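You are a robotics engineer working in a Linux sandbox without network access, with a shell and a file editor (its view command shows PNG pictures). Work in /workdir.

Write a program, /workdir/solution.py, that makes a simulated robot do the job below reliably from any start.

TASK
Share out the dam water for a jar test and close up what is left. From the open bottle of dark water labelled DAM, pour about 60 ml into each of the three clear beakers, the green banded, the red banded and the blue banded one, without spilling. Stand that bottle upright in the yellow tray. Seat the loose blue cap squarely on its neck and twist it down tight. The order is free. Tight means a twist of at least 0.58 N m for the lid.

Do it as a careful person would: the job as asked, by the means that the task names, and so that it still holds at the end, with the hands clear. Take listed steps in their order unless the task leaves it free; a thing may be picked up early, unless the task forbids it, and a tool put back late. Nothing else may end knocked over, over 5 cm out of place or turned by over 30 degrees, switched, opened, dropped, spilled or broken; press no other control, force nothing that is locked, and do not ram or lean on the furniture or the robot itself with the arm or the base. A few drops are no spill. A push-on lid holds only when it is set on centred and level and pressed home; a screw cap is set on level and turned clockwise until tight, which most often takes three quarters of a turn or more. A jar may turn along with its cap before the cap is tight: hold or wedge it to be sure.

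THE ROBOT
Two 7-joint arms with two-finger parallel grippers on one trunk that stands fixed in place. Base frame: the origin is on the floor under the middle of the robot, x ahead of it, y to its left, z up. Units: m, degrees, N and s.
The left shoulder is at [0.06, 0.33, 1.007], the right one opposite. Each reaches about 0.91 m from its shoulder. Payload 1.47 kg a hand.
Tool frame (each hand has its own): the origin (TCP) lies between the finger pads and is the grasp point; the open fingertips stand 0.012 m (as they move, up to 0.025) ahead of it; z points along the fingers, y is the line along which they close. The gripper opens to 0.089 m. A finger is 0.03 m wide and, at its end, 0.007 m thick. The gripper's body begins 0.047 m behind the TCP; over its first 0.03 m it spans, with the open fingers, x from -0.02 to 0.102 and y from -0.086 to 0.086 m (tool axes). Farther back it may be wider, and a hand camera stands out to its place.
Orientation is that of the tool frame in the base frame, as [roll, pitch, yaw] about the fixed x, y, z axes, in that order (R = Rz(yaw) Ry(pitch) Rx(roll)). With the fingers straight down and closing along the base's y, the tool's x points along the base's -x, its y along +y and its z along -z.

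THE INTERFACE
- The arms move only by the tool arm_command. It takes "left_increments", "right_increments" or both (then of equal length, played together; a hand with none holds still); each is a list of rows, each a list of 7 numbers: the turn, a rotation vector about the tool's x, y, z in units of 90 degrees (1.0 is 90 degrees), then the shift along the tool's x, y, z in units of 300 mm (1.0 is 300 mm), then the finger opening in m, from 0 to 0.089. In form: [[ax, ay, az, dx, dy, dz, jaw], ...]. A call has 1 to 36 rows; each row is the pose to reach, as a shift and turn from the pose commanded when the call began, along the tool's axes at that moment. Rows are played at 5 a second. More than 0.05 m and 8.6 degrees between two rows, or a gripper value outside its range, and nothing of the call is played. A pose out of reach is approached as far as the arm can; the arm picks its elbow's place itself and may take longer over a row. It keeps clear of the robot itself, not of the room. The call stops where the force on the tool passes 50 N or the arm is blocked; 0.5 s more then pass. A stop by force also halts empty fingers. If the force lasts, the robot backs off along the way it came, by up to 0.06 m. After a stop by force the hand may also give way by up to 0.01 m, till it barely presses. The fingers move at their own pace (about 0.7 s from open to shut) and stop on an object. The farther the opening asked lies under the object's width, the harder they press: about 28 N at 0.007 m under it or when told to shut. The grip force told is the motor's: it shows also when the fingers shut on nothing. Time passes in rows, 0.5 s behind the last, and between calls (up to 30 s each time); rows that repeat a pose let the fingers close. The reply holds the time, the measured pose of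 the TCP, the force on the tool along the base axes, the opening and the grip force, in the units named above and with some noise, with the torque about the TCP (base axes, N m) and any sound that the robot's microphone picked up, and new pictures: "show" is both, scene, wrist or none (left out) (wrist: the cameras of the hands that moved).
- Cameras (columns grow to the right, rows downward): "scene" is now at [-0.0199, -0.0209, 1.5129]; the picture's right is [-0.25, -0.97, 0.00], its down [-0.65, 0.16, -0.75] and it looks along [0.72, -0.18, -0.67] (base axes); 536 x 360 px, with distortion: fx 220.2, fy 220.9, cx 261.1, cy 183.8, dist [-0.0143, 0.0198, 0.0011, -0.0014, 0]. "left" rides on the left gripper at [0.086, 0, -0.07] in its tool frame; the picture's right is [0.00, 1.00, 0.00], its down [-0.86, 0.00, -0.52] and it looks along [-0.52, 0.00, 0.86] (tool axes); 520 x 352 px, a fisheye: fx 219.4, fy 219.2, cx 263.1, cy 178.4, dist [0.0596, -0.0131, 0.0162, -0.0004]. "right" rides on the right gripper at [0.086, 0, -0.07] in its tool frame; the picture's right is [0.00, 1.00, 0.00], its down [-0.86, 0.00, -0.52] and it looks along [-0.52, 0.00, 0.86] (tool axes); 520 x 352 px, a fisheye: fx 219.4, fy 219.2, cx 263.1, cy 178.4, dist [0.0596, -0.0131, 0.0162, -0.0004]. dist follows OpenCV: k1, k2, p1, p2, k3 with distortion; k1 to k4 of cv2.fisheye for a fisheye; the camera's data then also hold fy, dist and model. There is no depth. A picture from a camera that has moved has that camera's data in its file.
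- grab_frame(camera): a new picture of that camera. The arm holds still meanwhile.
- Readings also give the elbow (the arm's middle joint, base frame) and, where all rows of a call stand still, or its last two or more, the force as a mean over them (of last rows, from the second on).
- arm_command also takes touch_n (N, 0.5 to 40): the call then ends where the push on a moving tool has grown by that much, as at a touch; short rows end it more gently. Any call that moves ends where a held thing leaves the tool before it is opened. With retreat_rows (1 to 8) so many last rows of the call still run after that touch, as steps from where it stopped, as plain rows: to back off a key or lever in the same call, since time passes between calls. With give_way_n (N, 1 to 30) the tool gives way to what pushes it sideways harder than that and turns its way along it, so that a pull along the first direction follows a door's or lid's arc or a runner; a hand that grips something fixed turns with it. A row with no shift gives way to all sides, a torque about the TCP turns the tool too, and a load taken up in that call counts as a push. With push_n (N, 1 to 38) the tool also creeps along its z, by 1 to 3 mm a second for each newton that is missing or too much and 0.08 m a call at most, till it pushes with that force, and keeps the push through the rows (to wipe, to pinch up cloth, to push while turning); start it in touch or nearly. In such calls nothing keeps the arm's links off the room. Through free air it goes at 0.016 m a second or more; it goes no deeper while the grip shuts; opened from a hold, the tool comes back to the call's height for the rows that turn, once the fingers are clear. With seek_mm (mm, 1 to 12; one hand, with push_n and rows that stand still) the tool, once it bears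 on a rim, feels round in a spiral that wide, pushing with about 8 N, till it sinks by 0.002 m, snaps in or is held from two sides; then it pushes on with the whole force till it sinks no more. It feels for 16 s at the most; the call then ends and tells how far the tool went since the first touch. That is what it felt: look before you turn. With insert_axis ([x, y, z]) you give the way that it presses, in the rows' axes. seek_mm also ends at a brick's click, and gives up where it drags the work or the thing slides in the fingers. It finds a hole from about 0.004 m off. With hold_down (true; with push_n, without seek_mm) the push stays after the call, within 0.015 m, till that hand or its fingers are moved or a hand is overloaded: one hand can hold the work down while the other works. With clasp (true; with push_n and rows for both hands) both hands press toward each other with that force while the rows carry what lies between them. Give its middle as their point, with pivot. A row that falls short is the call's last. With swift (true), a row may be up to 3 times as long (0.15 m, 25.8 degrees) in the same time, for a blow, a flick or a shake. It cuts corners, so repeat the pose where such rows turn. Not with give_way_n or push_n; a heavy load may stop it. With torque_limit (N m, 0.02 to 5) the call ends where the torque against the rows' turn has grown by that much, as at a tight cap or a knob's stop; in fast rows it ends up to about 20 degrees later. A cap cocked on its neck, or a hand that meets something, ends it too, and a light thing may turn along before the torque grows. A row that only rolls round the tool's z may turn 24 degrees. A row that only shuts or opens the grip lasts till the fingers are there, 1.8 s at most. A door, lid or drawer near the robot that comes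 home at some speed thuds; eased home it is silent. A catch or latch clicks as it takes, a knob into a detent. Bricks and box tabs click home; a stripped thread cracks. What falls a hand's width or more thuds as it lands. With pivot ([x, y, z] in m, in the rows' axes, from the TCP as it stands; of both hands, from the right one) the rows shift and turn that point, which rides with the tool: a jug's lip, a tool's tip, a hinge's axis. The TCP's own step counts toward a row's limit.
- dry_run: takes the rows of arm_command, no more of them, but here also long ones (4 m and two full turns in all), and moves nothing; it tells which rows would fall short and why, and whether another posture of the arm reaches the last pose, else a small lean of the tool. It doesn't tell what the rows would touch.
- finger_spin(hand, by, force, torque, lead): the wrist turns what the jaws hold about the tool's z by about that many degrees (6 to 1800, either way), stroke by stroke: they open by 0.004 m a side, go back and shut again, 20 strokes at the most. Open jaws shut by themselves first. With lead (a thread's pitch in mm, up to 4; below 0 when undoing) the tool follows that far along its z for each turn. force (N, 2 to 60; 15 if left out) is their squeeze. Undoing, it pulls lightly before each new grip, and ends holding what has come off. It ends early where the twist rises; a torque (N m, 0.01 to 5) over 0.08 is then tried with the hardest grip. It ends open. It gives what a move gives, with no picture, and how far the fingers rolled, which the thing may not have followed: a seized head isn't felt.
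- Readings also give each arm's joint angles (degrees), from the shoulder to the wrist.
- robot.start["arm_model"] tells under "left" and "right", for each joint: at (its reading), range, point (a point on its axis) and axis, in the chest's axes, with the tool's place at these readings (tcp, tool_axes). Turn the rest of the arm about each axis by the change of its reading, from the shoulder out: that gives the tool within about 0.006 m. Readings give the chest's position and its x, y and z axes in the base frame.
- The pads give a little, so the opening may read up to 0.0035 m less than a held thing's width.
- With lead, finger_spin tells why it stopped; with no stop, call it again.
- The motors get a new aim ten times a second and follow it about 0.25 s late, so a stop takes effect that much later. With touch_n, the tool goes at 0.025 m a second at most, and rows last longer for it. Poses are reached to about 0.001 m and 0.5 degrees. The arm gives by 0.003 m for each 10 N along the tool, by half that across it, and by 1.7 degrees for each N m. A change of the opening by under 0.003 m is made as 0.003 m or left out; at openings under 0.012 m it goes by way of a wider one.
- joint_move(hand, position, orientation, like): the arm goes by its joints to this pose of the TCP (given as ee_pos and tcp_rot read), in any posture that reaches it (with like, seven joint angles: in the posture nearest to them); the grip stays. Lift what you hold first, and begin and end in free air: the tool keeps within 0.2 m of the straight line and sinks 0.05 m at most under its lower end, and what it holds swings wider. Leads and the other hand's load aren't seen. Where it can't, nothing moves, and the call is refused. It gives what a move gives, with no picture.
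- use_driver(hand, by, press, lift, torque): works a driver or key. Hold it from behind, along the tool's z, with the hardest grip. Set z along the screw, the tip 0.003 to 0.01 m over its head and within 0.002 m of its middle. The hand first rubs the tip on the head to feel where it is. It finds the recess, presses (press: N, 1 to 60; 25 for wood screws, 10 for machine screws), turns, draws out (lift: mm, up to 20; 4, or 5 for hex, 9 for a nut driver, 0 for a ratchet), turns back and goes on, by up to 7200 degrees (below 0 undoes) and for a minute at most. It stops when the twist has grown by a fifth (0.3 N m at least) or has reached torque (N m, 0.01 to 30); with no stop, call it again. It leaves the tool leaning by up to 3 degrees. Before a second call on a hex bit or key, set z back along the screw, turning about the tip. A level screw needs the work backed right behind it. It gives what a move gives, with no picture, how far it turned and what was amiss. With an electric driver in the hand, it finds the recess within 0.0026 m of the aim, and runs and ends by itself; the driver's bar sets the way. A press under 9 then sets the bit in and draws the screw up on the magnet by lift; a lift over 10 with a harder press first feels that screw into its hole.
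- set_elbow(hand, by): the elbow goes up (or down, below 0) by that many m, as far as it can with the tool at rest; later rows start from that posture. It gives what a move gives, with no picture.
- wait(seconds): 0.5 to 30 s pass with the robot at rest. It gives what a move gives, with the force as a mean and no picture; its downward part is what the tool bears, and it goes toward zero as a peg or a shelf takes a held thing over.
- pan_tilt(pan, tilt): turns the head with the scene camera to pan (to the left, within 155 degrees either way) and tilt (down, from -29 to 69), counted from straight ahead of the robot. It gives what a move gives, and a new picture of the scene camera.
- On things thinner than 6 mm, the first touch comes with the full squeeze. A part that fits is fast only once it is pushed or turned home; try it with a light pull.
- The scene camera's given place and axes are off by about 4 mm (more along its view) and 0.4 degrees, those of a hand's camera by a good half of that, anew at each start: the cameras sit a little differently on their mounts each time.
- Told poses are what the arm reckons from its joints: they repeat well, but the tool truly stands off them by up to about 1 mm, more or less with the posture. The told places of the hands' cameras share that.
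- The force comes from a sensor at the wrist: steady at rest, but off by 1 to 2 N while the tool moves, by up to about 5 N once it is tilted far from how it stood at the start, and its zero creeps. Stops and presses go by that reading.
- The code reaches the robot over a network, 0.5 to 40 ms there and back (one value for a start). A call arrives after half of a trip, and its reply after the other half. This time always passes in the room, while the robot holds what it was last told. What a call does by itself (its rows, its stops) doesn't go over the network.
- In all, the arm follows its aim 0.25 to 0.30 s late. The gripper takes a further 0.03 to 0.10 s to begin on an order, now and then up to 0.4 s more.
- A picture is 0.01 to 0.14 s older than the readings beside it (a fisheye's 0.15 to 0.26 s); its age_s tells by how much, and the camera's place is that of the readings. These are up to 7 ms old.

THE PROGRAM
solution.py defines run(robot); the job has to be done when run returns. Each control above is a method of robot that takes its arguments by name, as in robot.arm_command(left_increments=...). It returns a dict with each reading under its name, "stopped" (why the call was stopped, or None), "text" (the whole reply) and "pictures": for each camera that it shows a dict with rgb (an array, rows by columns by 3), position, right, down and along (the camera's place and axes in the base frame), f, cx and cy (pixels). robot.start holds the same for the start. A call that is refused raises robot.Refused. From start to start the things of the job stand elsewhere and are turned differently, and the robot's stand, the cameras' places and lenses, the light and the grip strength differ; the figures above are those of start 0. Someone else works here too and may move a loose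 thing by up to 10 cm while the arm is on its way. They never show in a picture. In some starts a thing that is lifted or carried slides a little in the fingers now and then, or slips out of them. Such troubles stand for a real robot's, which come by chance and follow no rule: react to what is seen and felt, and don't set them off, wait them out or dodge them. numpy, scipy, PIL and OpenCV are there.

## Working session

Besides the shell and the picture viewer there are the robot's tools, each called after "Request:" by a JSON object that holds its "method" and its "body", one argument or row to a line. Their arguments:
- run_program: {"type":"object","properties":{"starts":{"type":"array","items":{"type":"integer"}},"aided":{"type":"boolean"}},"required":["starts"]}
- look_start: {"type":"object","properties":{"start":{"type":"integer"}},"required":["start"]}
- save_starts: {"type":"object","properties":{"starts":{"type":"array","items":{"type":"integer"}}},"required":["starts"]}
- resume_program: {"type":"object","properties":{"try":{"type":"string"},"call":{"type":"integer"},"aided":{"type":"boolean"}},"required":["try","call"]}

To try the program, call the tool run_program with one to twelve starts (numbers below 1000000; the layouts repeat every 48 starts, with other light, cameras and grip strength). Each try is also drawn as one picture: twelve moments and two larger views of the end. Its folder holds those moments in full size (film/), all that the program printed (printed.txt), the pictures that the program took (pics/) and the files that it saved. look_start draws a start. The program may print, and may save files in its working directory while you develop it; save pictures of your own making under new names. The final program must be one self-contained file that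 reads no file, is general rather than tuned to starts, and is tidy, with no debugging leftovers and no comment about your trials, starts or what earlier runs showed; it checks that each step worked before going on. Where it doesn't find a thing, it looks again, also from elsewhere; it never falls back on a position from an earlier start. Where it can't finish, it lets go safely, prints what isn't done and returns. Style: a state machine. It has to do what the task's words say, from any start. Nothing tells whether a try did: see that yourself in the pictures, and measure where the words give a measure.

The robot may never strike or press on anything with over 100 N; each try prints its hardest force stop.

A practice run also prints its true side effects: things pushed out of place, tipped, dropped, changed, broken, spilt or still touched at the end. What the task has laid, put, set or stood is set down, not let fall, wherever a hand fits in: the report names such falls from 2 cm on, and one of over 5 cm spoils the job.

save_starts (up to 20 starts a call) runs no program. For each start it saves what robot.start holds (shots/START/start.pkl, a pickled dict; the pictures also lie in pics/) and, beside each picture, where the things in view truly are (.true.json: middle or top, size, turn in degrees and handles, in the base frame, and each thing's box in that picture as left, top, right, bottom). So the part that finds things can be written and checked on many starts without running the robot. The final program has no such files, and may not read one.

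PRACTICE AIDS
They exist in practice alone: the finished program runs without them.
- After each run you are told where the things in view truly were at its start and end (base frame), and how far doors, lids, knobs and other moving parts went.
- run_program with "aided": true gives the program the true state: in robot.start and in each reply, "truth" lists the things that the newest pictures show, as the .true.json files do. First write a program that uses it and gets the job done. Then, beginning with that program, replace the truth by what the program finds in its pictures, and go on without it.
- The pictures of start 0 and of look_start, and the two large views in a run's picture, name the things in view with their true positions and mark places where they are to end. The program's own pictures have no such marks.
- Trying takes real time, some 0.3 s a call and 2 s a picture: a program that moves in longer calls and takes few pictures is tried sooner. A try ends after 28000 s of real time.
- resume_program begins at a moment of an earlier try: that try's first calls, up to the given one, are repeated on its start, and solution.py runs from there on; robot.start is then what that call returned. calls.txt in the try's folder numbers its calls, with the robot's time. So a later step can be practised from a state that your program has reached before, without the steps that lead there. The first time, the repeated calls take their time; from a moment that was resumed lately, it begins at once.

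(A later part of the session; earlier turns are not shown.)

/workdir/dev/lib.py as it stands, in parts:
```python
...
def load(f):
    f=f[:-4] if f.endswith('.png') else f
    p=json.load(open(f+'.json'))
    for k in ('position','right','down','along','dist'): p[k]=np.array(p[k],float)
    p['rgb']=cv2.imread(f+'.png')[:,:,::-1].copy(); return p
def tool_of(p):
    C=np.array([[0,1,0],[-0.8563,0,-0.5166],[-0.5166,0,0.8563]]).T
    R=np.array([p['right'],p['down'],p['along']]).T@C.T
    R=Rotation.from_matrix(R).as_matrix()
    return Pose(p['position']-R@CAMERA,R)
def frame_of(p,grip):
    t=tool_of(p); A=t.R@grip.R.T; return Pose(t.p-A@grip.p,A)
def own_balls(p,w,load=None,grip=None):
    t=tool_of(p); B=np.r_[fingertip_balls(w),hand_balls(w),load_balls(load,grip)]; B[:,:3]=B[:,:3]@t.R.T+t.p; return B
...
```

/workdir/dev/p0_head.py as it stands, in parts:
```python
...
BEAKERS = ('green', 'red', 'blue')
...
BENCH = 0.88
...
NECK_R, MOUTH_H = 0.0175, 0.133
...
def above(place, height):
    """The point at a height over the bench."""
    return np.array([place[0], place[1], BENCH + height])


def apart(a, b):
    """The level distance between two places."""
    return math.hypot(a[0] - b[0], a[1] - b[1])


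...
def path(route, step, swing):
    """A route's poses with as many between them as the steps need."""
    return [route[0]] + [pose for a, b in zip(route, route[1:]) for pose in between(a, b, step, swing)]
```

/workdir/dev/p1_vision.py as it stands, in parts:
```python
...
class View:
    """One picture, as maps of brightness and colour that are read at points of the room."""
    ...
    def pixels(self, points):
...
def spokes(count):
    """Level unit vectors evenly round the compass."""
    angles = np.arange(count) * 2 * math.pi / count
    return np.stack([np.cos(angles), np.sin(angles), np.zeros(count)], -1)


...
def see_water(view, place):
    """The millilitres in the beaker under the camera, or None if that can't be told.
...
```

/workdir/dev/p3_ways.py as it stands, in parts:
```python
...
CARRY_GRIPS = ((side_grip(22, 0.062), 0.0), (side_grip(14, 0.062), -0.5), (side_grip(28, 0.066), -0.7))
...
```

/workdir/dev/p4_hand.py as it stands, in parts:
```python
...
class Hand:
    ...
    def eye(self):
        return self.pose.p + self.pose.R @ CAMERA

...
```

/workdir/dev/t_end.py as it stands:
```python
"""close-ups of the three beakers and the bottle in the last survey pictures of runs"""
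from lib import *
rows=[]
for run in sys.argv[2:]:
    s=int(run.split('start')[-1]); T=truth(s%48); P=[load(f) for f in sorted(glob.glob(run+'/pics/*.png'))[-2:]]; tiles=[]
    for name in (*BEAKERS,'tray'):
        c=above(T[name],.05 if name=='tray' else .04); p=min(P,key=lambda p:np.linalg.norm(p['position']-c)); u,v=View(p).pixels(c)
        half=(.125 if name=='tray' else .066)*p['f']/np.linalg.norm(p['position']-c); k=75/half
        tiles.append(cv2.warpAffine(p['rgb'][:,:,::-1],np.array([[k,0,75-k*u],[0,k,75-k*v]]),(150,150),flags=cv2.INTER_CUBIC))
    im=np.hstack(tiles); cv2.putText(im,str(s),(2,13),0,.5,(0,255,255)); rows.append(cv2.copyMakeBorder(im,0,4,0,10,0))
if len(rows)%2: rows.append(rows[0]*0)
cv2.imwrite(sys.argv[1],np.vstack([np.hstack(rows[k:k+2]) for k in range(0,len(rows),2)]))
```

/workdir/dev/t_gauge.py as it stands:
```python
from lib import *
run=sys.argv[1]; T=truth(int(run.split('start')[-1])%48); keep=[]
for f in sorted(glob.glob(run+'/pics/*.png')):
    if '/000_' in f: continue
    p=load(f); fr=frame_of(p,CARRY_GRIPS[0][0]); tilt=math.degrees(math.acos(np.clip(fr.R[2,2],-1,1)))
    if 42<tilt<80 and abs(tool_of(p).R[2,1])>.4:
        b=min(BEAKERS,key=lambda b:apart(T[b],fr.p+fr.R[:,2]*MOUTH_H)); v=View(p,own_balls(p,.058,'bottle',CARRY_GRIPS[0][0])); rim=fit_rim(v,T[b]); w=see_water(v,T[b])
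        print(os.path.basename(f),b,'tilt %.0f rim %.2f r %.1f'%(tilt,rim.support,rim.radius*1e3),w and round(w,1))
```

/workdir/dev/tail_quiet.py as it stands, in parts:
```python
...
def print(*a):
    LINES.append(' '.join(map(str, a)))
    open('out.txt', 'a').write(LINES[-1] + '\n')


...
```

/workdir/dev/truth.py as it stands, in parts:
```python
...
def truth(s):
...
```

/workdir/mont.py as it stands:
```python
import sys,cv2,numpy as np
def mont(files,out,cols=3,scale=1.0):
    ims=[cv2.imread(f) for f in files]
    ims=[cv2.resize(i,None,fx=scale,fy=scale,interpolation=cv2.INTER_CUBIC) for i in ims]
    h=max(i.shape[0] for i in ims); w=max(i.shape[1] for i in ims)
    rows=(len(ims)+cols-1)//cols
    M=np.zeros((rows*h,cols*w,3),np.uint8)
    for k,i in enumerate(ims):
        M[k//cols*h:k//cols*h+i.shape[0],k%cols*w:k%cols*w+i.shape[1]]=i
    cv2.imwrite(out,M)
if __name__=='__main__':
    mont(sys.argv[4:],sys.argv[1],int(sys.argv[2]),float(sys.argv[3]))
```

View /tmp/end.png

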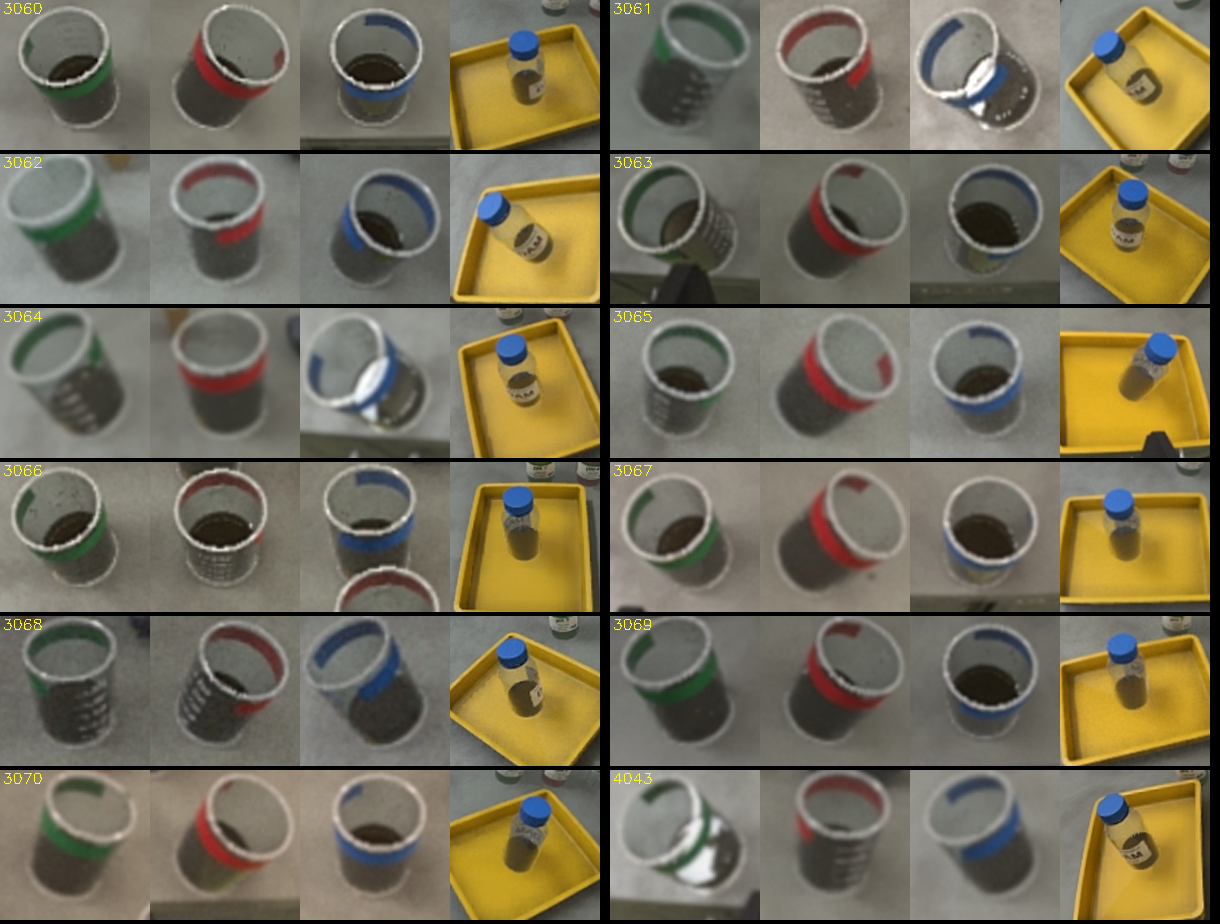

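Request:
{"method": "run_program", "body": {
  "starts": [3071,3072,3073,3074,3075,3076,3077,3078,3079,3080,3081,3082]
}}

```text
start 3071: the program ran to its end; ended at 335 s after 194 calls; force stops 0; side effects: none; picture: runs/052_start3071/film.png
truly, at the start (base frame, m): sample bottle middle [0.786, 0.189, 0.946], turned 176.0 degrees; green banded beaker middle [0.681, 0.076, 0.925], turned -100.0 degrees; red banded beaker middle [0.712, -0.198, 0.925], turned 94.0 degrees; blue banded beaker middle [0.604, -0.167, 0.925], turned 171.0 degrees; yellow fittings tray top [0.692, 0.577, 0.883], turned 84.0 degrees
truly, at the end (base frame, m): sample bottle middle [0.697, 0.589, 0.95], turned 179.0 degrees; green banded beaker middle [0.681, 0.076, 0.925], turned -100.0 degrees; red banded beaker middle [0.712, -0.198, 0.925], turned 94.0 degrees; blue banded beaker middle [0.604, -0.167, 0.925], turned 171.0 degrees; yellow fittings tray top [0.692, 0.577, 0.883], turned 84.0 degrees; lid middle [0.697, 0.589, 1.013], turned 53.0 degrees
truly, parts that move: acidity meter read button slides from 0 (shut) to 3 (open) mm: -0 at the start, -0 to -0 on the way, -0 at the end; electrode arm slides from 0 (shut) to 90 (open) mm: 0.1 at the start, 0.1 to 0.1 on the way, 0.1 at the end; turbidity meter power button slides from 0 (shut) to 3 (open) mm: -0 at the start, -0 to -0 on the way, -0 at the end; turbidity meter zero button slides from 0 (shut) to 3 (open) mm: -0 at the start, -0 to -0 on the way, -0 at the end; turbidity meter read button slides from 0 (shut) to 3 (open) mm: -0 at the start, -0 to -0 on the way, -0 at the end; ball valve handle turns from 0 (shut) to 90 (open) degrees: -0 at the start, -0 to -0 on the way,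 -0 at the end; pump rollers turns from 0 (shut) to 360 (open) degrees: -0 at the start, -0 to -0 on the way, -0 at the end; dosing pump dose dial turns from 0 (shut) to 120 (open) degrees: -0 at the start, -0 to -0 on the way, -0 at the end
survey
take_bottle
pour
  the blue beaker has 11 ml
  the blue beaker has 44 ml
  the blue beaker has 63 ml
pour
  the red beaker has 36 ml
  the red beaker has 56 ml
  the red beaker has 60 ml
pour
  the green beaker has 41 ml
  the green beaker has 60 ml
pour
set_down
take_cap
steady_bottle
seat_cap
tighten
  the cap bears a twist of 0.69 N m
leave_bottle
take_bottle
stand_in_tray
survey
Done.

start 3072: the program ran to its end; ended at 354 s after 197 calls; force stops 0; side effects: none; picture: runs/052_start3072/film.png
truly, at the start (base frame, m): sample bottle middle [0.628, -0.172, 0.946], turned 33.0 degrees; green banded beaker middle [0.624, -0.388, 0.925], turned -125.0 degrees; red banded beaker middle [0.732, -0.562, 0.925], turned -106.0 degrees; blue banded beaker middle [0.73, -0.247, 0.925], turned 15.0 degrees; yellow fittings tray top [0.69, 0.178, 0.883], turned -101.0 degrees; lid middle [0.63, -0.088, 0.888], turned 0.0 degrees; fittings tray middle [0.69, 0.178, 0.9], turned -101.0 degrees
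truly, at the end (base frame, m): sample bottle middle [0.694, 0.179, 0.95], turned 72.0 degrees; green banded beaker middle [0.624, -0.388, 0.925], turned -125.0 degrees; red banded beaker middle [0.732, -0.562, 0.925], turned -106.0 degrees; blue banded beaker middle [0.73, -0.247, 0.925], turned 15.0 degrees; yellow fittings tray top [0.69, 0.178, 0.883], turned -101.0 degrees; lid middle [0.694, 0.179, 1.013], turned -9.0 degrees; fittings tray middle [0.69, 0.178, 0.9], turned -101.0 degrees
truly, parts that move: ball valve handle turns from 0 (shut) to 90 (open) degrees: -0 at the start, -0 to -0 on the way, -0 at the end; elbows drawer slides from 0 (shut) to 368 (open) mm: 0 at the start, 0 to 0 on the way, 0 at the end; turbidity meter read button slides from 0 (shut) to 3 (open) mm: -0 at the start, -0 to -0 on the way, -0 at the end; turbidity meter zero button slides from 0 (shut) to 3 (open) mm: -0 at the start, -0 to -0 on the way, -0 at the end; pump rollers turns from 0 (shut) to 360 (open) degrees: -0 at the start, -0 to -0 on the way, -0 at the end; dosing pump dose dial turns from 0 (shut) to 120 (open) degrees: -0 at the start, -0 to -0 on the way, -0 at the end; turbidity meter power button slides from 0 (shut) to 3 (open) mm: -0 at the start, -0 to -0 on the way, -0 at the end; acidity meter read button slides from 0 (shut) to 3 (open) mm: -0 at the start, -0 to -0 on the way, -0 at the end
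survey
take_bottle
pour
  the bottle has slid by 3 mm
pour
  the blue beaker has 16 ml
  the blue beaker has 46 ml
  the blue beaker has 57 ml
pour
  the bottle has slid by 9 mm
pour
  the green beaker has 40 ml
  the green beaker has 63 ml
pour
  the red beaker has 38 ml
  the red beaker has 61 ml
pour
set_down
take_cap
steady_bottle
seat_cap
tighten
  the cap bears a twist of 0.65 N m
leave_bottle
take_bottle
stand_in_tray
survey
Done.

start 3073: the program ran to its end; ended at 322 s after 182 calls; force stops 0; side effects: none; picture: runs/052_start3073/film.png
truly, at the start (base frame, m): sample bottle middle [0.663, -0.169, 0.946], turned 88.0 degrees; green banded beaker middle [0.756, -0.246, 0.925], turned 14.0 degrees; red banded beaker middle [0.775, -0.414, 0.925], turned 158.0 degrees; blue banded beaker middle [0.659, -0.46, 0.925], turned -142.0 degrees; yellow fittings tray top [0.695, 0.281, 0.883], turned -98.0 degrees
truly, at the end (base frame, m): sample bottle middle [0.705, 0.279, 0.95], turned 124.0 degrees; green banded beaker middle [0.756, -0.246, 0.925], turned 14.0 degrees; red banded beaker middle [0.775, -0.414, 0.925], turned 158.0 degrees; blue banded beaker middle [0.659, -0.46, 0.925], turned -142.0 degrees; yellow fittings tray top [0.695, 0.281, 0.883], turned -97.0 degrees; lid middle [0.705, 0.279, 1.013], turned -94.0 degrees; fittings tray middle [0.695, 0.281, 0.9], turned -97.0 degrees
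truly, parts that move: ball valve handle turns from 0 (shut) to 90 (open) degrees: -0 at the start, -0 to -0 on the way, -0 at the end; turbidity meter read button slides from 0 (shut) to 3 (open) mm: -0 at the start, -0 to -0 on the way, -0 at the end; pump rollers turns from 0 (shut) to 360 (open) degrees: -0 at the start, -0 to -0 on the way, -0 at the end; dosing pump dose dial turns from 0 (shut) to 120 (open) degrees: -0 at the start, -0 to -0 on the way, -0 at the end; elbows drawer slides from 0 (shut) to 368 (open) mm: 0 at the start, 0 to 0 on the way, 0 at the end; turbidity meter zero button slides from 0 (shut) to 3 (open) mm: -0 at the start, -0 to -0 on the way, -0 at the end; turbidity meter power button slides from 0 (shut) to 3 (open) mm: -0 at the start, -0 to -0 on the way, -0 at the end; acidity meter read button slides from 0 (shut) to 3 (open) mm: -0 at the start, -0 to -0 on the way, -0 at the end
survey
take_bottle
pour
  the red beaker has 11 ml
  the red beaker has 45 ml
  the red beaker has 61 ml
pour
  the blue beaker has 38 ml
  the blue beaker has 61 ml
pour
  the green beaker has 43 ml
  the green beaker has 59 ml
pour
set_down
take_cap
steady_bottle
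seat_cap
tighten
  the cap bears a twist of 0.69 N m
leave_bottle
take_bottle
stand_in_tray
survey
Done.

start 3074: the program ran to its end; ended at 342 s after 188 calls; force stops 0; side effects: none; picture: runs/052_start3074/film.png
truly, at the start (base frame, m): sample bottle middle [0.76, 0.255, 0.946], turned 2.0 degrees; green banded beaker middle [0.757, -0.057, 0.925], turned -81.0 degrees; red banded beaker middle [0.592, -0.216, 0.925], turned -60.0 degrees; blue banded beaker middle [0.711, -0.185, 0.925], turned -166.0 degrees; yellow fittings tray top [0.727, 0.557, 0.883], turned 83.0 degrees; lid middle [0.63, 0.144, 0.888], turned 0.0 degrees
truly, at the end (base frame, m): sample bottle middle [0.73, 0.551, 0.95], turned 36.0 degrees; green banded beaker middle [0.757, -0.057, 0.925], turned -81.0 degrees; red banded beaker middle [0.592, -0.216, 0.925], turned -60.0 degrees; blue banded beaker middle [0.711, -0.185, 0.925], turned -166.0 degrees; yellow fittings tray top [0.727, 0.557, 0.883], turned 83.0 degrees; lid middle [0.73, 0.551, 1.013], turned 83.0 degrees
truly, parts that move: turbidity meter power button slides from 0 (shut) to 3 (open) mm: -0 at the start, -0 to -0 on the way, -0 at the end; acidity meter read button slides from 0 (shut) to 3 (open) mm: -0 at the start, -0 to -0 on the way, -0 at the end; acidity meter power button slides from 0 (shut) to 3 (open) mm: -0 at the start, -0 to -0 on the way, -0 at the end; electrode arm slides from 0 (shut) to 90 (open) mm: 0.1 at the start, 0.1 to 0.1 on the way, 0.1 at the end; ball valve handle turns from 0 (shut) to 90 (open) degrees: -0 at the start, -0 to -0 on the way, -0 at the end; turbidity meter read button slides from 0 (shut) to 3 (open) mm: -0 at the start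, -0 to -0 on the way, -0 at the end; pump rollers turns from 0 (shut) to 360 (open) degrees: -0 at the start, -0 to -0 on the way, -0 at the end; turbidity meter lid turns from 0 (shut) to 100 (open) degrees: -0 at the start, -0 to -0 on the way, -0 at the end
survey
take_bottle
pour
  the blue beaker has 10 ml
  the blue beaker has 48 ml
  the blue beaker has 69 ml
pour
  the green beaker has 43 ml
  the green beaker has 63 ml
pour
  the red beaker has 36 ml
  the red beaker has 58 ml
pour
set_down
take_cap
steady_bottle
seat_cap
tighten
  the cap bears a twist of 0.65 N m
leave_bottle
take_bottle
stand_in_tray
survey
Done.

start 3075: the program ran to its end; ended at 348 s after 195 calls; force stops 0; side effects: none; picture: runs/052_start3075/film.png
truly, at the start (base frame, m): sample bottle middle [0.837, 0.069, 0.946], turned 40.0 degrees; green banded beaker middle [0.8, -0.107, 0.925], turned 156.0 degrees; red banded beaker middle [0.689, -0.47, 0.925], turned -174.0 degrees; blue banded beaker middle [0.801, -0.303, 0.925], turned -84.0 degrees; yellow fittings tray top [0.74, 0.401, 0.883], turned -109.0 degrees
truly, at the end (base frame, m): sample bottle middle [0.738, 0.4, 0.95], turned 60.0 degrees; green banded beaker middle [0.8, -0.107, 0.925], turned 156.0 degrees; red banded beaker middle [0.689, -0.47, 0.925], turned -174.0 degrees; blue banded beaker middle [0.801, -0.303, 0.925], turned -85.0 degrees; yellow fittings tray top [0.74, 0.401, 0.883], turned -109.0 degrees; lid middle [0.738, 0.4, 1.013], turned 83.0 degrees; fittings tray middle [0.74, 0.401, 0.9], turned -109.0 degrees
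truly, parts that move: turbidity meter zero button slides from 0 (shut) to 3 (open) mm: -0 at the start, -0 to -0 on the way, -0 at the end; turbidity meter power button slides from 0 (shut) to 3 (open) mm: -0 at the start, -0 to -0 on the way, -0 at the end; turbidity meter read button slides from 0 (shut) to 3 (open) mm: -0 at the start, -0 to -0 on the way, -0 at the end; ball valve handle turns from 0 (shut) to 90 (open) degrees: -0 at the start, -0 to -0 on the way, -0 at the end; elbows drawer slides from 0 (shut) to 368 (open) mm: 0 at the start, 0 to 0 on the way, 0 at the end; pump rollers turns from 0 (shut) to 360 (open) degrees: -0 at the start, -0 to -0 on the way, -0 at the end; vials drawer slides from 0 (shut) to 368 (open) mm: 0 at the start, 0 to 0 on the way, 0 at the end; acidity meter power button slides from 0 (shut) to 3 (open) mm: -0 at the start, -0 to -0 on the way, -0 at the end
survey
take_bottle
pour
  the red beaker has 13 ml
  the red beaker has 42 ml
  the red beaker has 59 ml
pour
  the bottle has slid by 2 mm
pour
  the green beaker has 41 ml
  the green beaker has 65 ml
pour
  the blue beaker has 37 ml
  the blue beaker has 58 ml
pour
set_down
  the bottle has slid by 5 mm
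set_down
take_cap
steady_bottle
seat_cap
tighten
  the cap bears a twist of 0.65 N m
leave_bottle
take_bottle
stand_in_tray
survey
Done.

start 3076: the program ran to its end; ended at 323 s after 182 calls; force stops 0; side effects: none; picture: runs/052_start3076/film.png
truly, at the start (base frame, m): sample bottle middle [0.758, -0.115, 0.946], turned -175.0 degrees; green banded beaker middle [0.751, -0.215, 0.925], turned 65.0 degrees; red banded beaker middle [0.774, -0.378, 0.925], turned -43.0 degrees; blue banded beaker middle [0.648, -0.404, 0.925], turned 174.0 degrees; yellow fittings tray top [0.695, 0.318, 0.883], turned -55.0 degrees
truly, at the end (base frame, m): sample bottle middle [0.693, 0.323, 0.95], turned -166.0 degrees; green banded beaker middle [0.751, -0.215, 0.925], turned 65.0 degrees; red banded beaker middle [0.774, -0.378, 0.925], turned -43.0 degrees; blue banded beaker middle [0.648, -0.404, 0.925], turned 174.0 degrees; yellow fittings tray top [0.695, 0.318, 0.883], turned -55.0 degrees; lid middle [0.693, 0.323, 1.013], turned 137.0 degrees; fittings tray middle [0.695, 0.318, 0.9], turned -55.0 degrees
truly, parts that move: ball valve handle turns from 0 (shut) to 90 (open) degrees: -0 at the start, -0 to -0 on the way, -0 at the end; turbidity meter zero button slides from 0 (shut) to 3 (open) mm: -0 at the start, -0 to -0 on the way, -0 at the end; turbidity meter read button slides from 0 (shut) to 3 (open) mm: -0 at the start, -0 to -0 on the way, -0 at the end; pump rollers turns from 0 (shut) to 360 (open) degrees: -0 at the start, -0 to -0 on the way, -0 at the end; dosing pump dose dial turns from 0 (shut) to 120 (open) degrees: -0 at the start, -0 to -0 on the way, -0 at the end; elbows drawer slides from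 0 (shut) to 368 (open) mm: 0 at the start, 0 to 0 on the way, 0 at the end; turbidity meter power button slides from 0 (shut) to 3 (open) mm: -0 at the start, -0 to -0 on the way, -0 at the end; acidity meter read button slides from 0 (shut) to 3 (open) mm: -0 at the start, -0 to -0 on the way, -0 at the end
survey
take_bottle
pour
  the red beaker has 12 ml
  the red beaker has 50 ml
  the red beaker has 59 ml
pour
  the blue beaker has 38 ml
  the blue beaker has 59 ml
pour
  the green beaker has 41 ml
  the green beaker has 61 ml
pour
set_down
take_cap
steady_bottle
seat_cap
tighten
  the cap bears a twist of 0.66 N m
leave_bottle
take_bottle
stand_in_tray
survey
Done.

start 3077: the program ran to its end; ended at 338 s after 190 calls; force stops 0; side effects: none; picture: runs/052_start3077/film.png
truly, at the start (base frame, m): sample bottle middle [0.698, 0.397, 0.946], turned 48.0 degrees; green banded beaker middle [0.693, -0.032, 0.925], turned -85.0 degrees; red banded beaker middle [0.725, -0.182, 0.925], turned -165.0 degrees; blue banded beaker middle [0.612, 0.123, 0.925], turned 17.0 degrees; yellow fittings tray top [0.675, 0.624, 0.883], turned -97.0 degrees
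truly, at the end (base frame, m): sample bottle middle [0.673, 0.623, 0.95], turned 92.0 degrees; green banded beaker middle [0.693, -0.032, 0.925], turned -85.0 degrees; red banded beaker middle [0.725, -0.182, 0.925], turned -165.0 degrees; blue banded beaker middle [0.612, 0.123, 0.925], turned 17.0 degrees; yellow fittings tray top [0.675, 0.624, 0.883], turned -97.0 degrees; lid middle [0.673, 0.623, 1.013], turned 141.0 degrees
truly, parts that move: vials drawer slides from 0 (shut) to 368 (open) mm: 0 at the start, 0 to 0 on the way, 0 at the end; acidity meter read button slides from 0 (shut) to 3 (open) mm: -0 at the start, -0 to -0 on the way, -0 at the end; acidity meter power button slides from 0 (shut) to 3 (open) mm: -0 at the start, -0 to -0 on the way, -0 at the end; ball valve handle turns from 0 (shut) to 90 (open) degrees: -0 at the start, -0 to -0 on the way, -0 at the end; pump rollers turns from 0 (shut) to 360 (open) degrees: -0 at the start, -0 to -0 on the way, -0 at the end; dosing pump dose dial turns from 0 (shut) to 120 (open) degrees: -0 at the start, -0 to -0 on the way, -0 at the end; turbidity meter read button slides from 0 (shut) to 3 (open) mm: -0 at the start, -0 to -0 on the way, -0 at the end; elbows drawer slides from 0 (shut) to 368 (open) mm: 0 at the start, 0 to 0 on the way, 0 at the end
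survey
take_bottle
pour
  the red beaker has 11 ml
  the red beaker has 45 ml
  the red beaker has 61 ml
pour
  the bottle has slid by 2 mm
pour
  the green beaker has 42 ml
  the green beaker has 61 ml
pour
  the blue beaker has 44 ml
  the blue beaker has 62 ml
pour
set_down
take_cap
steady_bottle
seat_cap
tighten
  the cap bears a twist of 0.66 N m
leave_bottle
take_bottle
stand_in_tray
survey
Done.

start 3078: the program ran to its end; ended at 371 s after 210 calls; force stops 0; side effects: none; picture: runs/052_start3078/film.png
truly, at the start (base frame, m): sample bottle middle [0.827, 0.062, 0.946], turned -41.0 degrees; green banded beaker middle [0.837, -0.169, 0.925], turned -129.0 degrees; red banded beaker middle [0.763, -0.293, 0.925], turned -154.0 degrees; blue banded beaker middle [0.72, 0.005, 0.925], turned -180.0 degrees; yellow fittings tray top [0.709, 0.27, 0.883], turned 0.0 degrees
truly, at the end (base frame, m): sample bottle middle [0.719, 0.269, 0.95], turned -21.0 degrees; green banded beaker middle [0.837, -0.169, 0.925], turned -129.0 degrees; red banded beaker middle [0.763, -0.293, 0.925], turned -154.0 degrees; blue banded beaker middle [0.72, 0.005, 0.925], turned -179.0 degrees; yellow fittings tray top [0.709, 0.27, 0.883], turned 0.0 degrees; lid middle [0.719, 0.269, 1.013], turned -119.0 degrees; fittings tray middle [0.709, 0.27, 0.9], turned 0.0 degrees
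truly, parts that move: electrode arm slides from 0 (shut) to 90 (open) mm: 0.1 at the start, 0.1 to 0.1 on the way, 0.1 at the end; turbidity meter power button slides from 0 (shut) to 3 (open) mm: -0 at the start, -0 to -0 on the way, -0 at the end; turbidity meter zero button slides from 0 (shut) to 3 (open) mm: -0 at the start, -0 to -0 on the way, -0 at the end; ball valve handle turns from 0 (shut) to 90 (open) degrees: -0 at the start, -0 to -0 on the way, -0 at the end; elbows drawer slides from 0 (shut) to 368 (open) mm: 0 at the start, 0 to 0 on the way, 0 at the end; turbidity meter read button slides from 0 (shut) to 3 (open) mm: -0 at the start, -0 to -0 on the way, -0 at the end; pump rollers turns from 0 (shut) to 360 (open) degrees: -0 at the start, -0 to -0 on the way, -0 at the end; left glassware cupboard door turns from 0 (shut) to 100 (open) degrees: 0 at the start, 0 to 0 on the way, 0 at the end
survey
take_bottle
pour
  the blue beaker has 23 ml
  the blue beaker has 38 ml
  the blue beaker has 51 ml
  the blue beaker has 56 ml
pour
set_down
take_bottle
pour
  the red beaker has 39 ml
  the red beaker has 59 ml
pour
  the green beaker has 37 ml
  the green beaker has 57 ml
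pour
set_down
take_cap
steady_bottle
seat_cap
tighten
  the cap bears a twist of 0.74 N m
leave_bottle
take_bottle
stand_in_tray
survey
Done.

start 3079: the program ran to its end; ended at 341 s after 196 calls; force stops 0; side effects: none; picture: runs/052_start3079/film.png
truly, at the start (base frame, m): sample bottle middle [0.761, -0.002, 0.946], turned -160.0 degrees; green banded beaker middle [0.843, -0.126, 0.925], turned 109.0 degrees; red banded beaker middle [0.759, -0.346, 0.925], turned -114.0 degrees; blue banded beaker middle [0.71, -0.204, 0.925], turned -39.0 degrees; yellow fittings tray top [0.739, 0.249, 0.883], turned -2.0 degrees
truly, at the end (base frame, m): sample bottle middle [0.749, 0.251, 0.95], turned -81.0 degrees; green banded beaker middle [0.843, -0.126, 0.925], turned 109.0 degrees; red banded beaker middle [0.759, -0.346, 0.925], turned -114.0 degrees; blue banded beaker middle [0.71, -0.204, 0.925], turned -39.0 degrees; yellow fittings tray top [0.739, 0.249, 0.883], turned -2.0 degrees; lid middle [0.749, 0.251, 1.013], turned -161.0 degrees; fittings tray middle [0.739, 0.249, 0.9], turned -2.0 degrees
truly, parts that move: turbidity meter zero button slides from 0 (shut) to 3 (open) mm: -0 at the start, -0 to -0 on the way, -0 at the end; turbidity meter read button slides from 0 (shut) to 3 (open) mm: -0 at the start, -0 to -0 on the way, -0 at the end; ball valve handle turns from 0 (shut) to 90 (open) degrees: -0 at the start, -0 to -0 on the way, -0 at the end; elbows drawer slides from 0 (shut) to 368 (open) mm: 0 at the start, 0 to 0 on the way, 0 at the end; pump rollers turns from 0 (shut) to 360 (open) degrees: -0 at the start, -0 to -0 on the way, -0 at the end; dosing pump dose dial turns from 0 (shut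) to 120 (open) degrees: -0 at the start, -0 to -0 on the way, -0 at the end; turbidity meter power button slides from 0 (shut) to 3 (open) mm: -0 at the start, -0 to -0 on the way, -0 at the end; acidity meter read button slides from 0 (shut) to 3 (open) mm: -0 at the start, -0 to -0 on the way, -0 at the end
survey
take_bottle
pour
  the red beaker has 11 ml
  the red beaker has 44 ml
  the red beaker has 63 ml
pour
  the green beaker has 37 ml
  the green beaker has 58 ml
pour
  the blue beaker has 32 ml
  the blue beaker has 52 ml
  the blue beaker has 55 ml
  the blue beaker has 62 ml
pour
set_down
take_cap
steady_bottle
seat_cap
tighten
  the cap bears a twist of 0.85 N m
leave_bottle
take_bottle
stand_in_tray
survey
Done.

start 3080: the program ran to its end; ended at 320 s after 187 calls; force stops 0; side effects: none; picture: runs/052_start3080/film.png
truly, at the start (base frame, m): sample bottle middle [0.747, 0.117, 0.946], turned 14.0 degrees; green banded beaker middle [0.75, -0.101, 0.925], turned -119.0 degrees; red banded beaker middle [0.624, -0.328, 0.925], turned 146.0 degrees; blue banded beaker middle [0.629, -0.057, 0.925], turned 21.0 degrees; yellow fittings tray top [0.693, 0.38, 0.883], turned 81.0 degrees
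truly, at the end (base frame, m): sample bottle middle [0.696, 0.371, 0.95], turned 73.0 degrees; green banded beaker middle [0.75, -0.101, 0.925], turned -119.0 degrees; red banded beaker middle [0.624, -0.328, 0.925], turned 146.0 degrees; blue banded beaker middle [0.629, -0.057, 0.925], turned 21.0 degrees; yellow fittings tray top [0.693, 0.38, 0.883], turned 81.0 degrees; lid middle [0.696, 0.371, 1.013], turned -62.0 degrees; fittings tray middle [0.693, 0.38, 0.9], turned 81.0 degrees
truly, parts that move: turbidity meter power button slides from 0 (shut) to 3 (open) mm: -0 at the start, -0 to -0 on the way, -0 at the end; turbidity meter zero button slides from 0 (shut) to 3 (open) mm: -0 at the start, -0 to -0 on the way, -0 at the end; ball valve handle turns from 0 (shut) to 90 (open) degrees: -0 at the start, -0 to -0 on the way, -0 at the end; elbows drawer slides from 0 (shut) to 368 (open) mm: 0 at the start, 0 to 0 on the way, 0 at the end; pump rollers turns from 0 (shut) to 360 (open) degrees: -0 at the start, -0 to -0 on the way, -0 at the end; dosing pump dose dial turns from 0 (shut) to 120 (open) degrees: -0 at the start, -0 to -0 on the way, -0 at the end; turbidity meter read button slides from 0 (shut) to 3 (open) mm: -0 at the start, -0 to -0 on the way, -0 at the end; acidity meter read button slides from 0 (shut) to 3 (open) mm: -0 at the start, -0 to -0 on the way, -0 at the end
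survey
take_bottle
pour
  the red beaker has 10 ml
  the red beaker has 48 ml
  the red beaker has 61 ml
pour
  the green beaker has 37 ml
  the green beaker has 56 ml
  the bottle has slid by 2 mm
pour
  the blue beaker has 40 ml
  the blue beaker has 60 ml
pour
set_down
take_cap
steady_bottle
seat_cap
tighten
  the cap bears a twist of 0.66 N m
leave_bottle
take_bottle
stand_in_tray
  the bottle has slid by 3 mm
stand_in_tray
survey
Done.

start 3081: the program ran to its end; ended at 413 s after 250 calls; force stops 0; side effects: none; picture: runs/052_start3081/film.png
truly, at the start (base frame, m): sample bottle middle [0.793, -0.161, 0.946], turned 112.0 degrees; green banded beaker middle [0.669, -0.322, 0.925], turned -176.0 degrees; red banded beaker middle [0.717, -0.511, 0.925], turned 93.0 degrees; blue banded beaker middle [0.816, -0.363, 0.925], turned -60.0 degrees; yellow fittings tray top [0.743, 0.123, 0.883], turned 137.0 degrees
truly, at the end (base frame, m): sample bottle middle [0.75, 0.119, 0.95], turned 174.0 degrees; green banded beaker middle [0.669, -0.322, 0.925], turned -176.0 degrees; red banded beaker middle [0.717, -0.511, 0.925], turned 93.0 degrees; blue banded beaker middle [0.816, -0.363, 0.925], turned -60.0 degrees; yellow fittings tray top [0.743, 0.123, 0.883], turned 137.0 degrees; lid middle [0.75, 0.119, 1.013], turned -140.0 degrees; fittings tray middle [0.743, 0.123, 0.9], turned 137.0 degrees
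truly, parts that move: ball valve handle turns from 0 (shut) to 90 (open) degrees: -0 at the start, -0 to -0 on the way, -0 at the end; turbidity meter zero button slides from 0 (shut) to 3 (open) mm: -0 at the start, -0 to -0 on the way, -0 at the end; turbidity meter read button slides from 0 (shut) to 3 (open) mm: -0 at the start, -0 to -0 on the way, -0 at the end; elbows drawer slides from 0 (shut) to 368 (open) mm: 0 at the start, 0 to 0 on the way, 0 at the end; pump rollers turns from 0 (shut) to 360 (open) degrees: -0 at the start, -0 to -0 on the way, -0 at the end; dosing pump dose dial turns from 0 (shut) to 120 (open) degrees: -0 at the start, -0 to -0 on the way, -0 at the end; turbidity meter power button slides from 0 (shut) to 3 (open) mm: -0 at the start, -0 to -0 on the way, -0 at the end; acidity meter read button slides from 0 (shut) to 3 (open) mm: -0 at the start, -0 to -0 on the way, -0 at the end
survey
take_bottle
pour
  the red beaker has 10 ml
  the red beaker has 48 ml
  the red beaker has 59 ml
pour
  the bottle has slid by 4 mm
pour
  the green beaker has 42 ml
  the green beaker has 49 ml
  the bottle has slid by 5 mm
pour
  the blue beaker has 40 ml
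  the blue beaker has 57 ml
pour
  the bottle has slid by 5 mm
pour
  the bottle has slid by 6 mm
pour
  the bottle has slid too far and has to be gripped anew
recover
  the bottle has slid by 11 mm
recover
survey
take_bottle
pour
  the green beaker has 54 ml
  the green beaker has 60 ml
pour
set_down
take_cap
steady_bottle
seat_cap
tighten
  the cap bears a twist of 0.67 N m
leave_bottle
take_bottle
stand_in_tray
survey
Done.

start 3082: the program ran to its end; ended at 303 s after 182 calls; force stops 0; side effects: none; picture: runs/052_start3082/film.png
truly, at the start (base frame, m): sample bottle middle [0.801, -0.105, 0.946], turned -104.0 degrees; green banded beaker middle [0.842, -0.35, 0.925], turned -108.0 degrees; red banded beaker middle [0.796, -0.465, 0.925], turned -158.0 degrees; blue banded beaker middle [0.662, -0.304, 0.925], turned -150.0 degrees; yellow fittings tray top [0.74, 0.288, 0.883], turned 137.0 degrees
truly, at the end (base frame, m): sample bottle middle [0.743, 0.293, 0.95], turned -58.0 degrees; green banded beaker middle [0.842, -0.35, 0.925], turned -108.0 degrees; red banded beaker middle [0.796, -0.465, 0.925], turned -158.0 degrees; blue banded beaker middle [0.662, -0.304, 0.925], turned -150.0 degrees; yellow fittings tray top [0.74, 0.288, 0.883], turned 137.0 degrees; lid middle [0.743, 0.293, 1.013], turned 167.0 degrees; fittings tray middle [0.74, 0.288, 0.9], turned 137.0 degrees
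truly, parts that move: ball valve handle turns from 0 (shut) to 90 (open) degrees: -0 at the start, -0 to -0 on the way, -0 at the end; turbidity meter read button slides from 0 (shut) to 3 (open) mm: -0 at the start, -0 to -0 on the way, -0 at the end; turbidity meter zero button slides from 0 (shut) to 3 (open) mm: -0 at the start, -0 to -0 on the way, -0 at the end; elbows drawer slides from 0 (shut) to 368 (open) mm: 0 at the start, 0 to 0 on the way, 0 at the end; pump rollers turns from 0 (shut) to 360 (open) degrees: -0 at the start, -0 to -0 on the way, -0 at the end; dosing pump dose dial turns from 0 (shut) to 120 (open) degrees: -0 at the start, -0 to -0 on the way, -0 at the end; acidity meter read button slides from 0 (shut) to 3 (open) mm: -0 at the start, -0 to -0 on the way, -0 at the end; acidity meter power button slides from 0 (shut) to 3 (open) mm: -0 at the start, -0 to -0 on the way, -0 at the end
survey
take_bottle
pour
  the red beaker has 14 ml
  the red beaker has 44 ml
  the red beaker has 57 ml
pour
  the green beaker has 39 ml
  the green beaker has 65 ml
pour
  the blue beaker has 39 ml
  the blue beaker has 63 ml
pour
set_down
take_cap
steady_bottle
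seat_cap
tighten
  the cap bears a twist of 0.65 N m
leave_bottle
take_bottle
stand_in_tray
survey
Done.
```

```bash
cd /workdir/dev; python3 t_end.py /tmp/end.png ../runs/052_start*; python3 t_gauge.py ../runs/052_start3074 | tee /tmp/g.txt; cd ../runs/052_start3074/pics; python3 /workdir/mont.py /tmp/a.png 3 0.8 $(grep -E "blue|green" /tmp/g.txt | cut -d' ' -f1 | head -6)
```

```text
039_left.png blue tilt 56 rim 1.00 r 34.6 9.6
046_left.png blue tilt 62 rim 0.99 r 34.5 47.8
054_left.png blue tilt 63 rim 0.99 r 34.5 69.1
064_left.png green tilt 63 rim 0.88 r 34.8 0.7
072_left.png green tilt 69 rim 0.71 r 34.7 43.0
080_left.png green tilt 71 rim 0.71 r 34.8 62.7
089_left.png red tilt 70 rim 0.76 r 34.0 0.0
097_left.png red tilt 74 rim 0.70 r 34.5 36.2
104_left.png red tilt 74 rim 0.70 r 34.5 58.3
```

View /tmp/end.png

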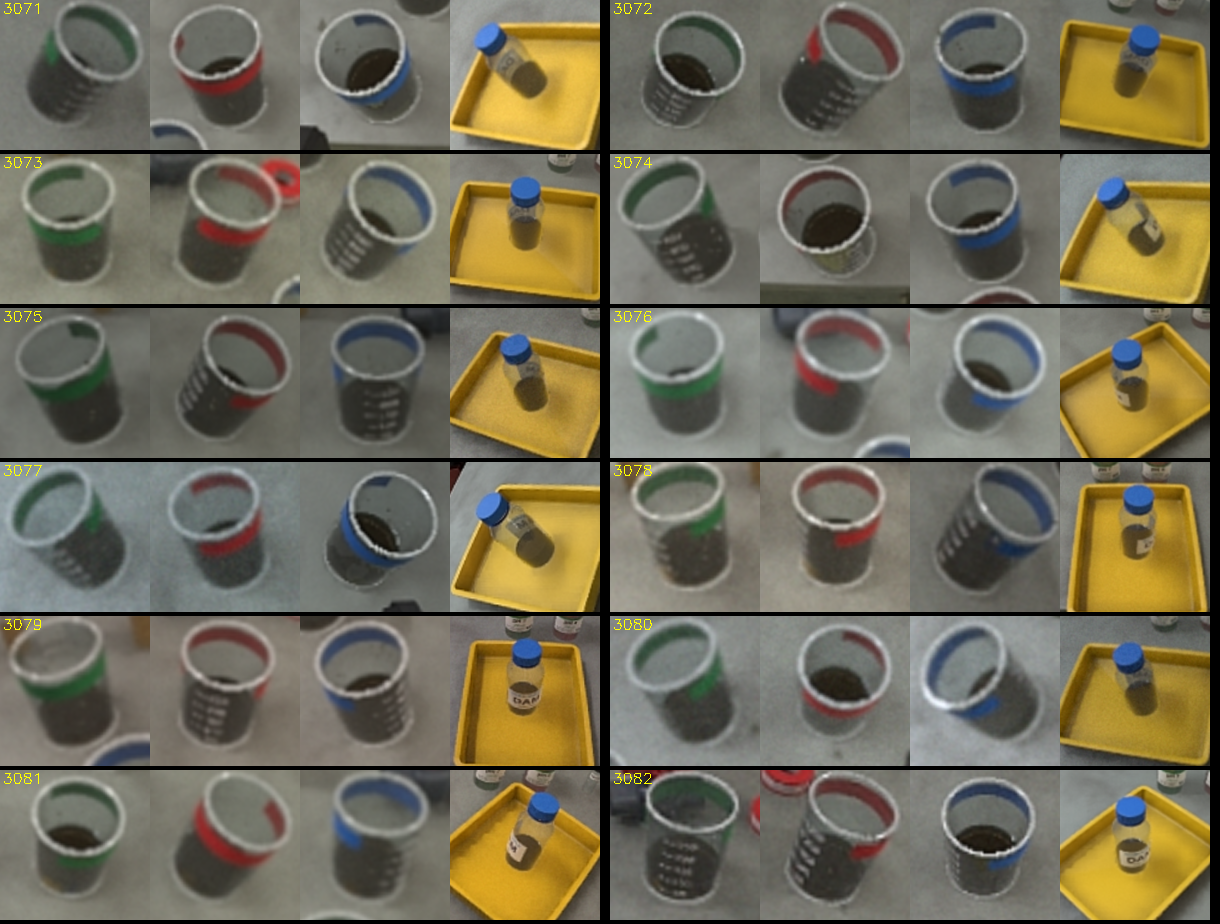

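View /tmp/a.png

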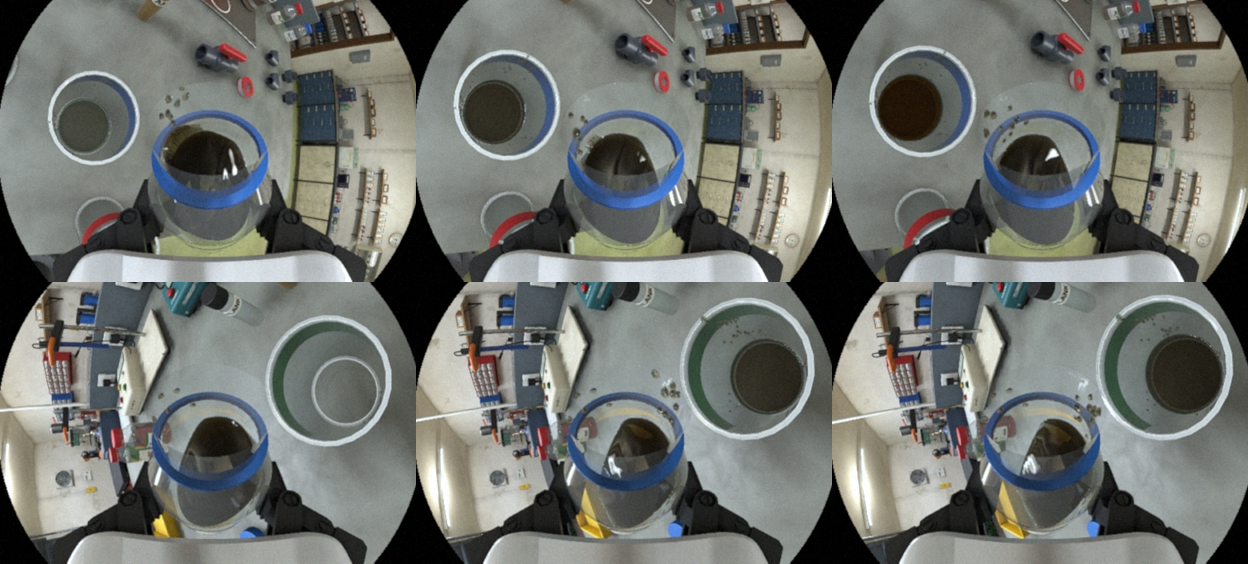

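```bash
cd /workdir/dev; cat > t_look.py <<'E'
from lib import *
import re
out=[]
runs=sorted(r for k in sys.argv[2:] for r in glob.glob(f'/workdir/runs/{k}_start*'))
for run in runs:
    T=truth(int(run.split('start')[-1])%48)
    for f in sorted(glob.glob(run+'/pics/*.png')):
        if '/000_' in f or 'scene' in f: continue
        j=json.load(open(f[:-4]+'.json')); eye=np.array(j['position'])
        near=[b for b in BEAKERS if apart(eye,T[b])<0.55*(eye[2]-BENCH) and eye[2]-BENCH<0.34]
        if not near: continue
        p=load(f); fr=frame_of(p,CARRY_GRIPS[0][0]); tilt=math.degrees(math.acos(np.clip(fr.R[2,2],-1,1)))
        pouring=42<tilt<80 and abs(tool_of(p).R[2,1])>.4
        v=View(p,own_balls(p,.058,'bottle' if pouring else None,CARRY_GRIPS[0][0]))
        for b in near:
            try: w=see_water(v,T[b])
            except Exception as e: w=None
            if not w: continue
            pts=above(T[b],0.018)+spokes(12)*0.01; uv=v.pixels(pts).astype(int)
            if uv.min()<0 or uv[:,0].max()>=520 or uv[:,1].max()>=352: continue
            c=np.median(p['rgb'][uv[:,1],uv[:,0]],0)
            target=min(BEAKERS,key=lambda b:apart(T[b],fr.p+fr.R[:,2]*MOUTH_H))
            out.append((os.path.basename(run),os.path.basename(f),b,pouring and b==target,w,c,apart(eye,T[b])/(eye[2]-BENCH)))
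pickle.dump(out,open(sys.argv[1],'wb'))
E
python3 t_look.py /tmp/l0.pkl 050 051 & python3 t_look.py /tmp/l1.pkl 052 028; wait
python3 - <<'E'
import pickle,numpy as np,collections
o=pickle.load(open('/tmp/l0.pkl','rb'))+pickle.load(open('/tmp/l1.pkl','rb'))
g=collections.defaultdict(list)
for x in o: g[x[0],x[2]].append(x)
n=0
for k,v in g.items():
    if k[0][:3] in('052',) or k[0]=='051_start3069':
        print(k[0][9:],k[1],' '.join('%s%s:%.0f(%.1f)'%('*' if x[3] else '',x[1][:3],x[4],(x[5][0]+3)/(x[5][2]+3)) for x in v if x[4]>5))
E
```

```text
3069 red *039:15(1.3) *046:71(3.9)
3069 green *071:41(1.5) *079:62(1.6)
3069 blue *096:38(1.5) *103:62(1.7)
3071 blue *039:11(1.3) *046:44(1.5) *054:63(1.6) 061:11(0.9)
3071 red *072:36(1.4) *080:56(1.6) *087:60(1.6)
3071 green *104:41(1.5) *112:59(1.5)
3072 blue *046:16(1.2) *053:45(1.5) *061:57(1.6) 163:13(1.5) 169:19(0.8) 175:11(0.5)
3072 green *085:40(1.5) *092:64(1.6) 169:61(1.7) 177:16(0.9)
3072 red *109:39(1.5) *116:62(1.7)
3073 green 028:6(1.1) *097:43(1.6) *104:59(1.8)
3073 blue *072:38(1.6) *080:61(1.8) 148:17(1.2) 161:19(1.2)
3073 red *039:11(1.3) *046:45(1.6) *054:61(1.8)
3074 blue *039:10(1.1) *046:48(1.4) *054:69(4.0)
3074 green *072:43(1.3) *080:63(1.5)
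3074 red *097:36(1.3) *104:58(1.5)
3075 red *039:13(1.3) *046:42(1.6) *054:59(1.7)
3075 green *078:41(1.5) *086:65(1.6)
3075 blue *102:37(1.4) *110:58(1.7)
3076 red *039:12(1.2) *046:50(1.4) *054:59(1.5)
3076 blue *072:38(1.4) *080:59(1.6)
3076 green *097:41(1.3) *104:61(1.5)
3077 red *041:11(1.2) *048:45(1.4) *056:61(1.5)
3077 green *080:42(1.4) *088:61(1.5) 155:63(1.5) 163:61(1.5) 168:11(1.0) 170:63(1.5)
3077 blue *104:44(1.3) *112:62(1.4) 157:13(1.1) 170:14(1.1)
3078 blue *037:23(2.0) *044:38(1.5) *052:51(1.6) *059:56(1.7) 151:11(0.7) 158:17(1.1)
3078 red *106:39(1.6) *114:59(1.8) 181:12(1.2) 192:9(1.2)
3078 green *130:37(1.5) *137:57(1.7)
3079 red *039:11(1.3) *046:44(1.6) *054:63(1.9) 164:12(1.2) 176:11(1.2)
3079 green *072:37(1.5) *080:58(1.7)
3079 blue *097:32(1.5) *104:52(1.7) *111:55(1.7) *118:62(1.8) 164:15(1.2) 170:61(1.6) 178:22(1.2)
3080 red *039:10(1.2) *046:48(1.5) *054:61(1.5) 147:6(1.0) 165:14(1.0)
3080 green *072:37(1.3) *080:56(1.4)
3080 blue *097:40(1.3) *104:60(1.5) 149:20(1.1) 155:61(1.3) 157:60(1.3) 165:17(1.4) 201:21(1.0)
3081 red *039:10(1.3) *046:48(1.6) *054:59(1.7)
3081 green *078:42(1.5) *086:50(1.6) 117:50(1.6) 121:54(1.6) 163:50(1.6) *166:46(1.6) *173:54(1.6) *179:60(1.7) 220:9(1.3) 236:20(1.5)
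3081 blue *104:40(1.4) *111:57(1.6)
3082 red *039:14(1.2) *046:44(1.5) *054:57(1.6)
3082 green *072:39(1.4) *080:63(1.6)
3082 blue *097:39(1.4) *104:63(1.6) 147:19(1.1) 160:16(1.1)
```

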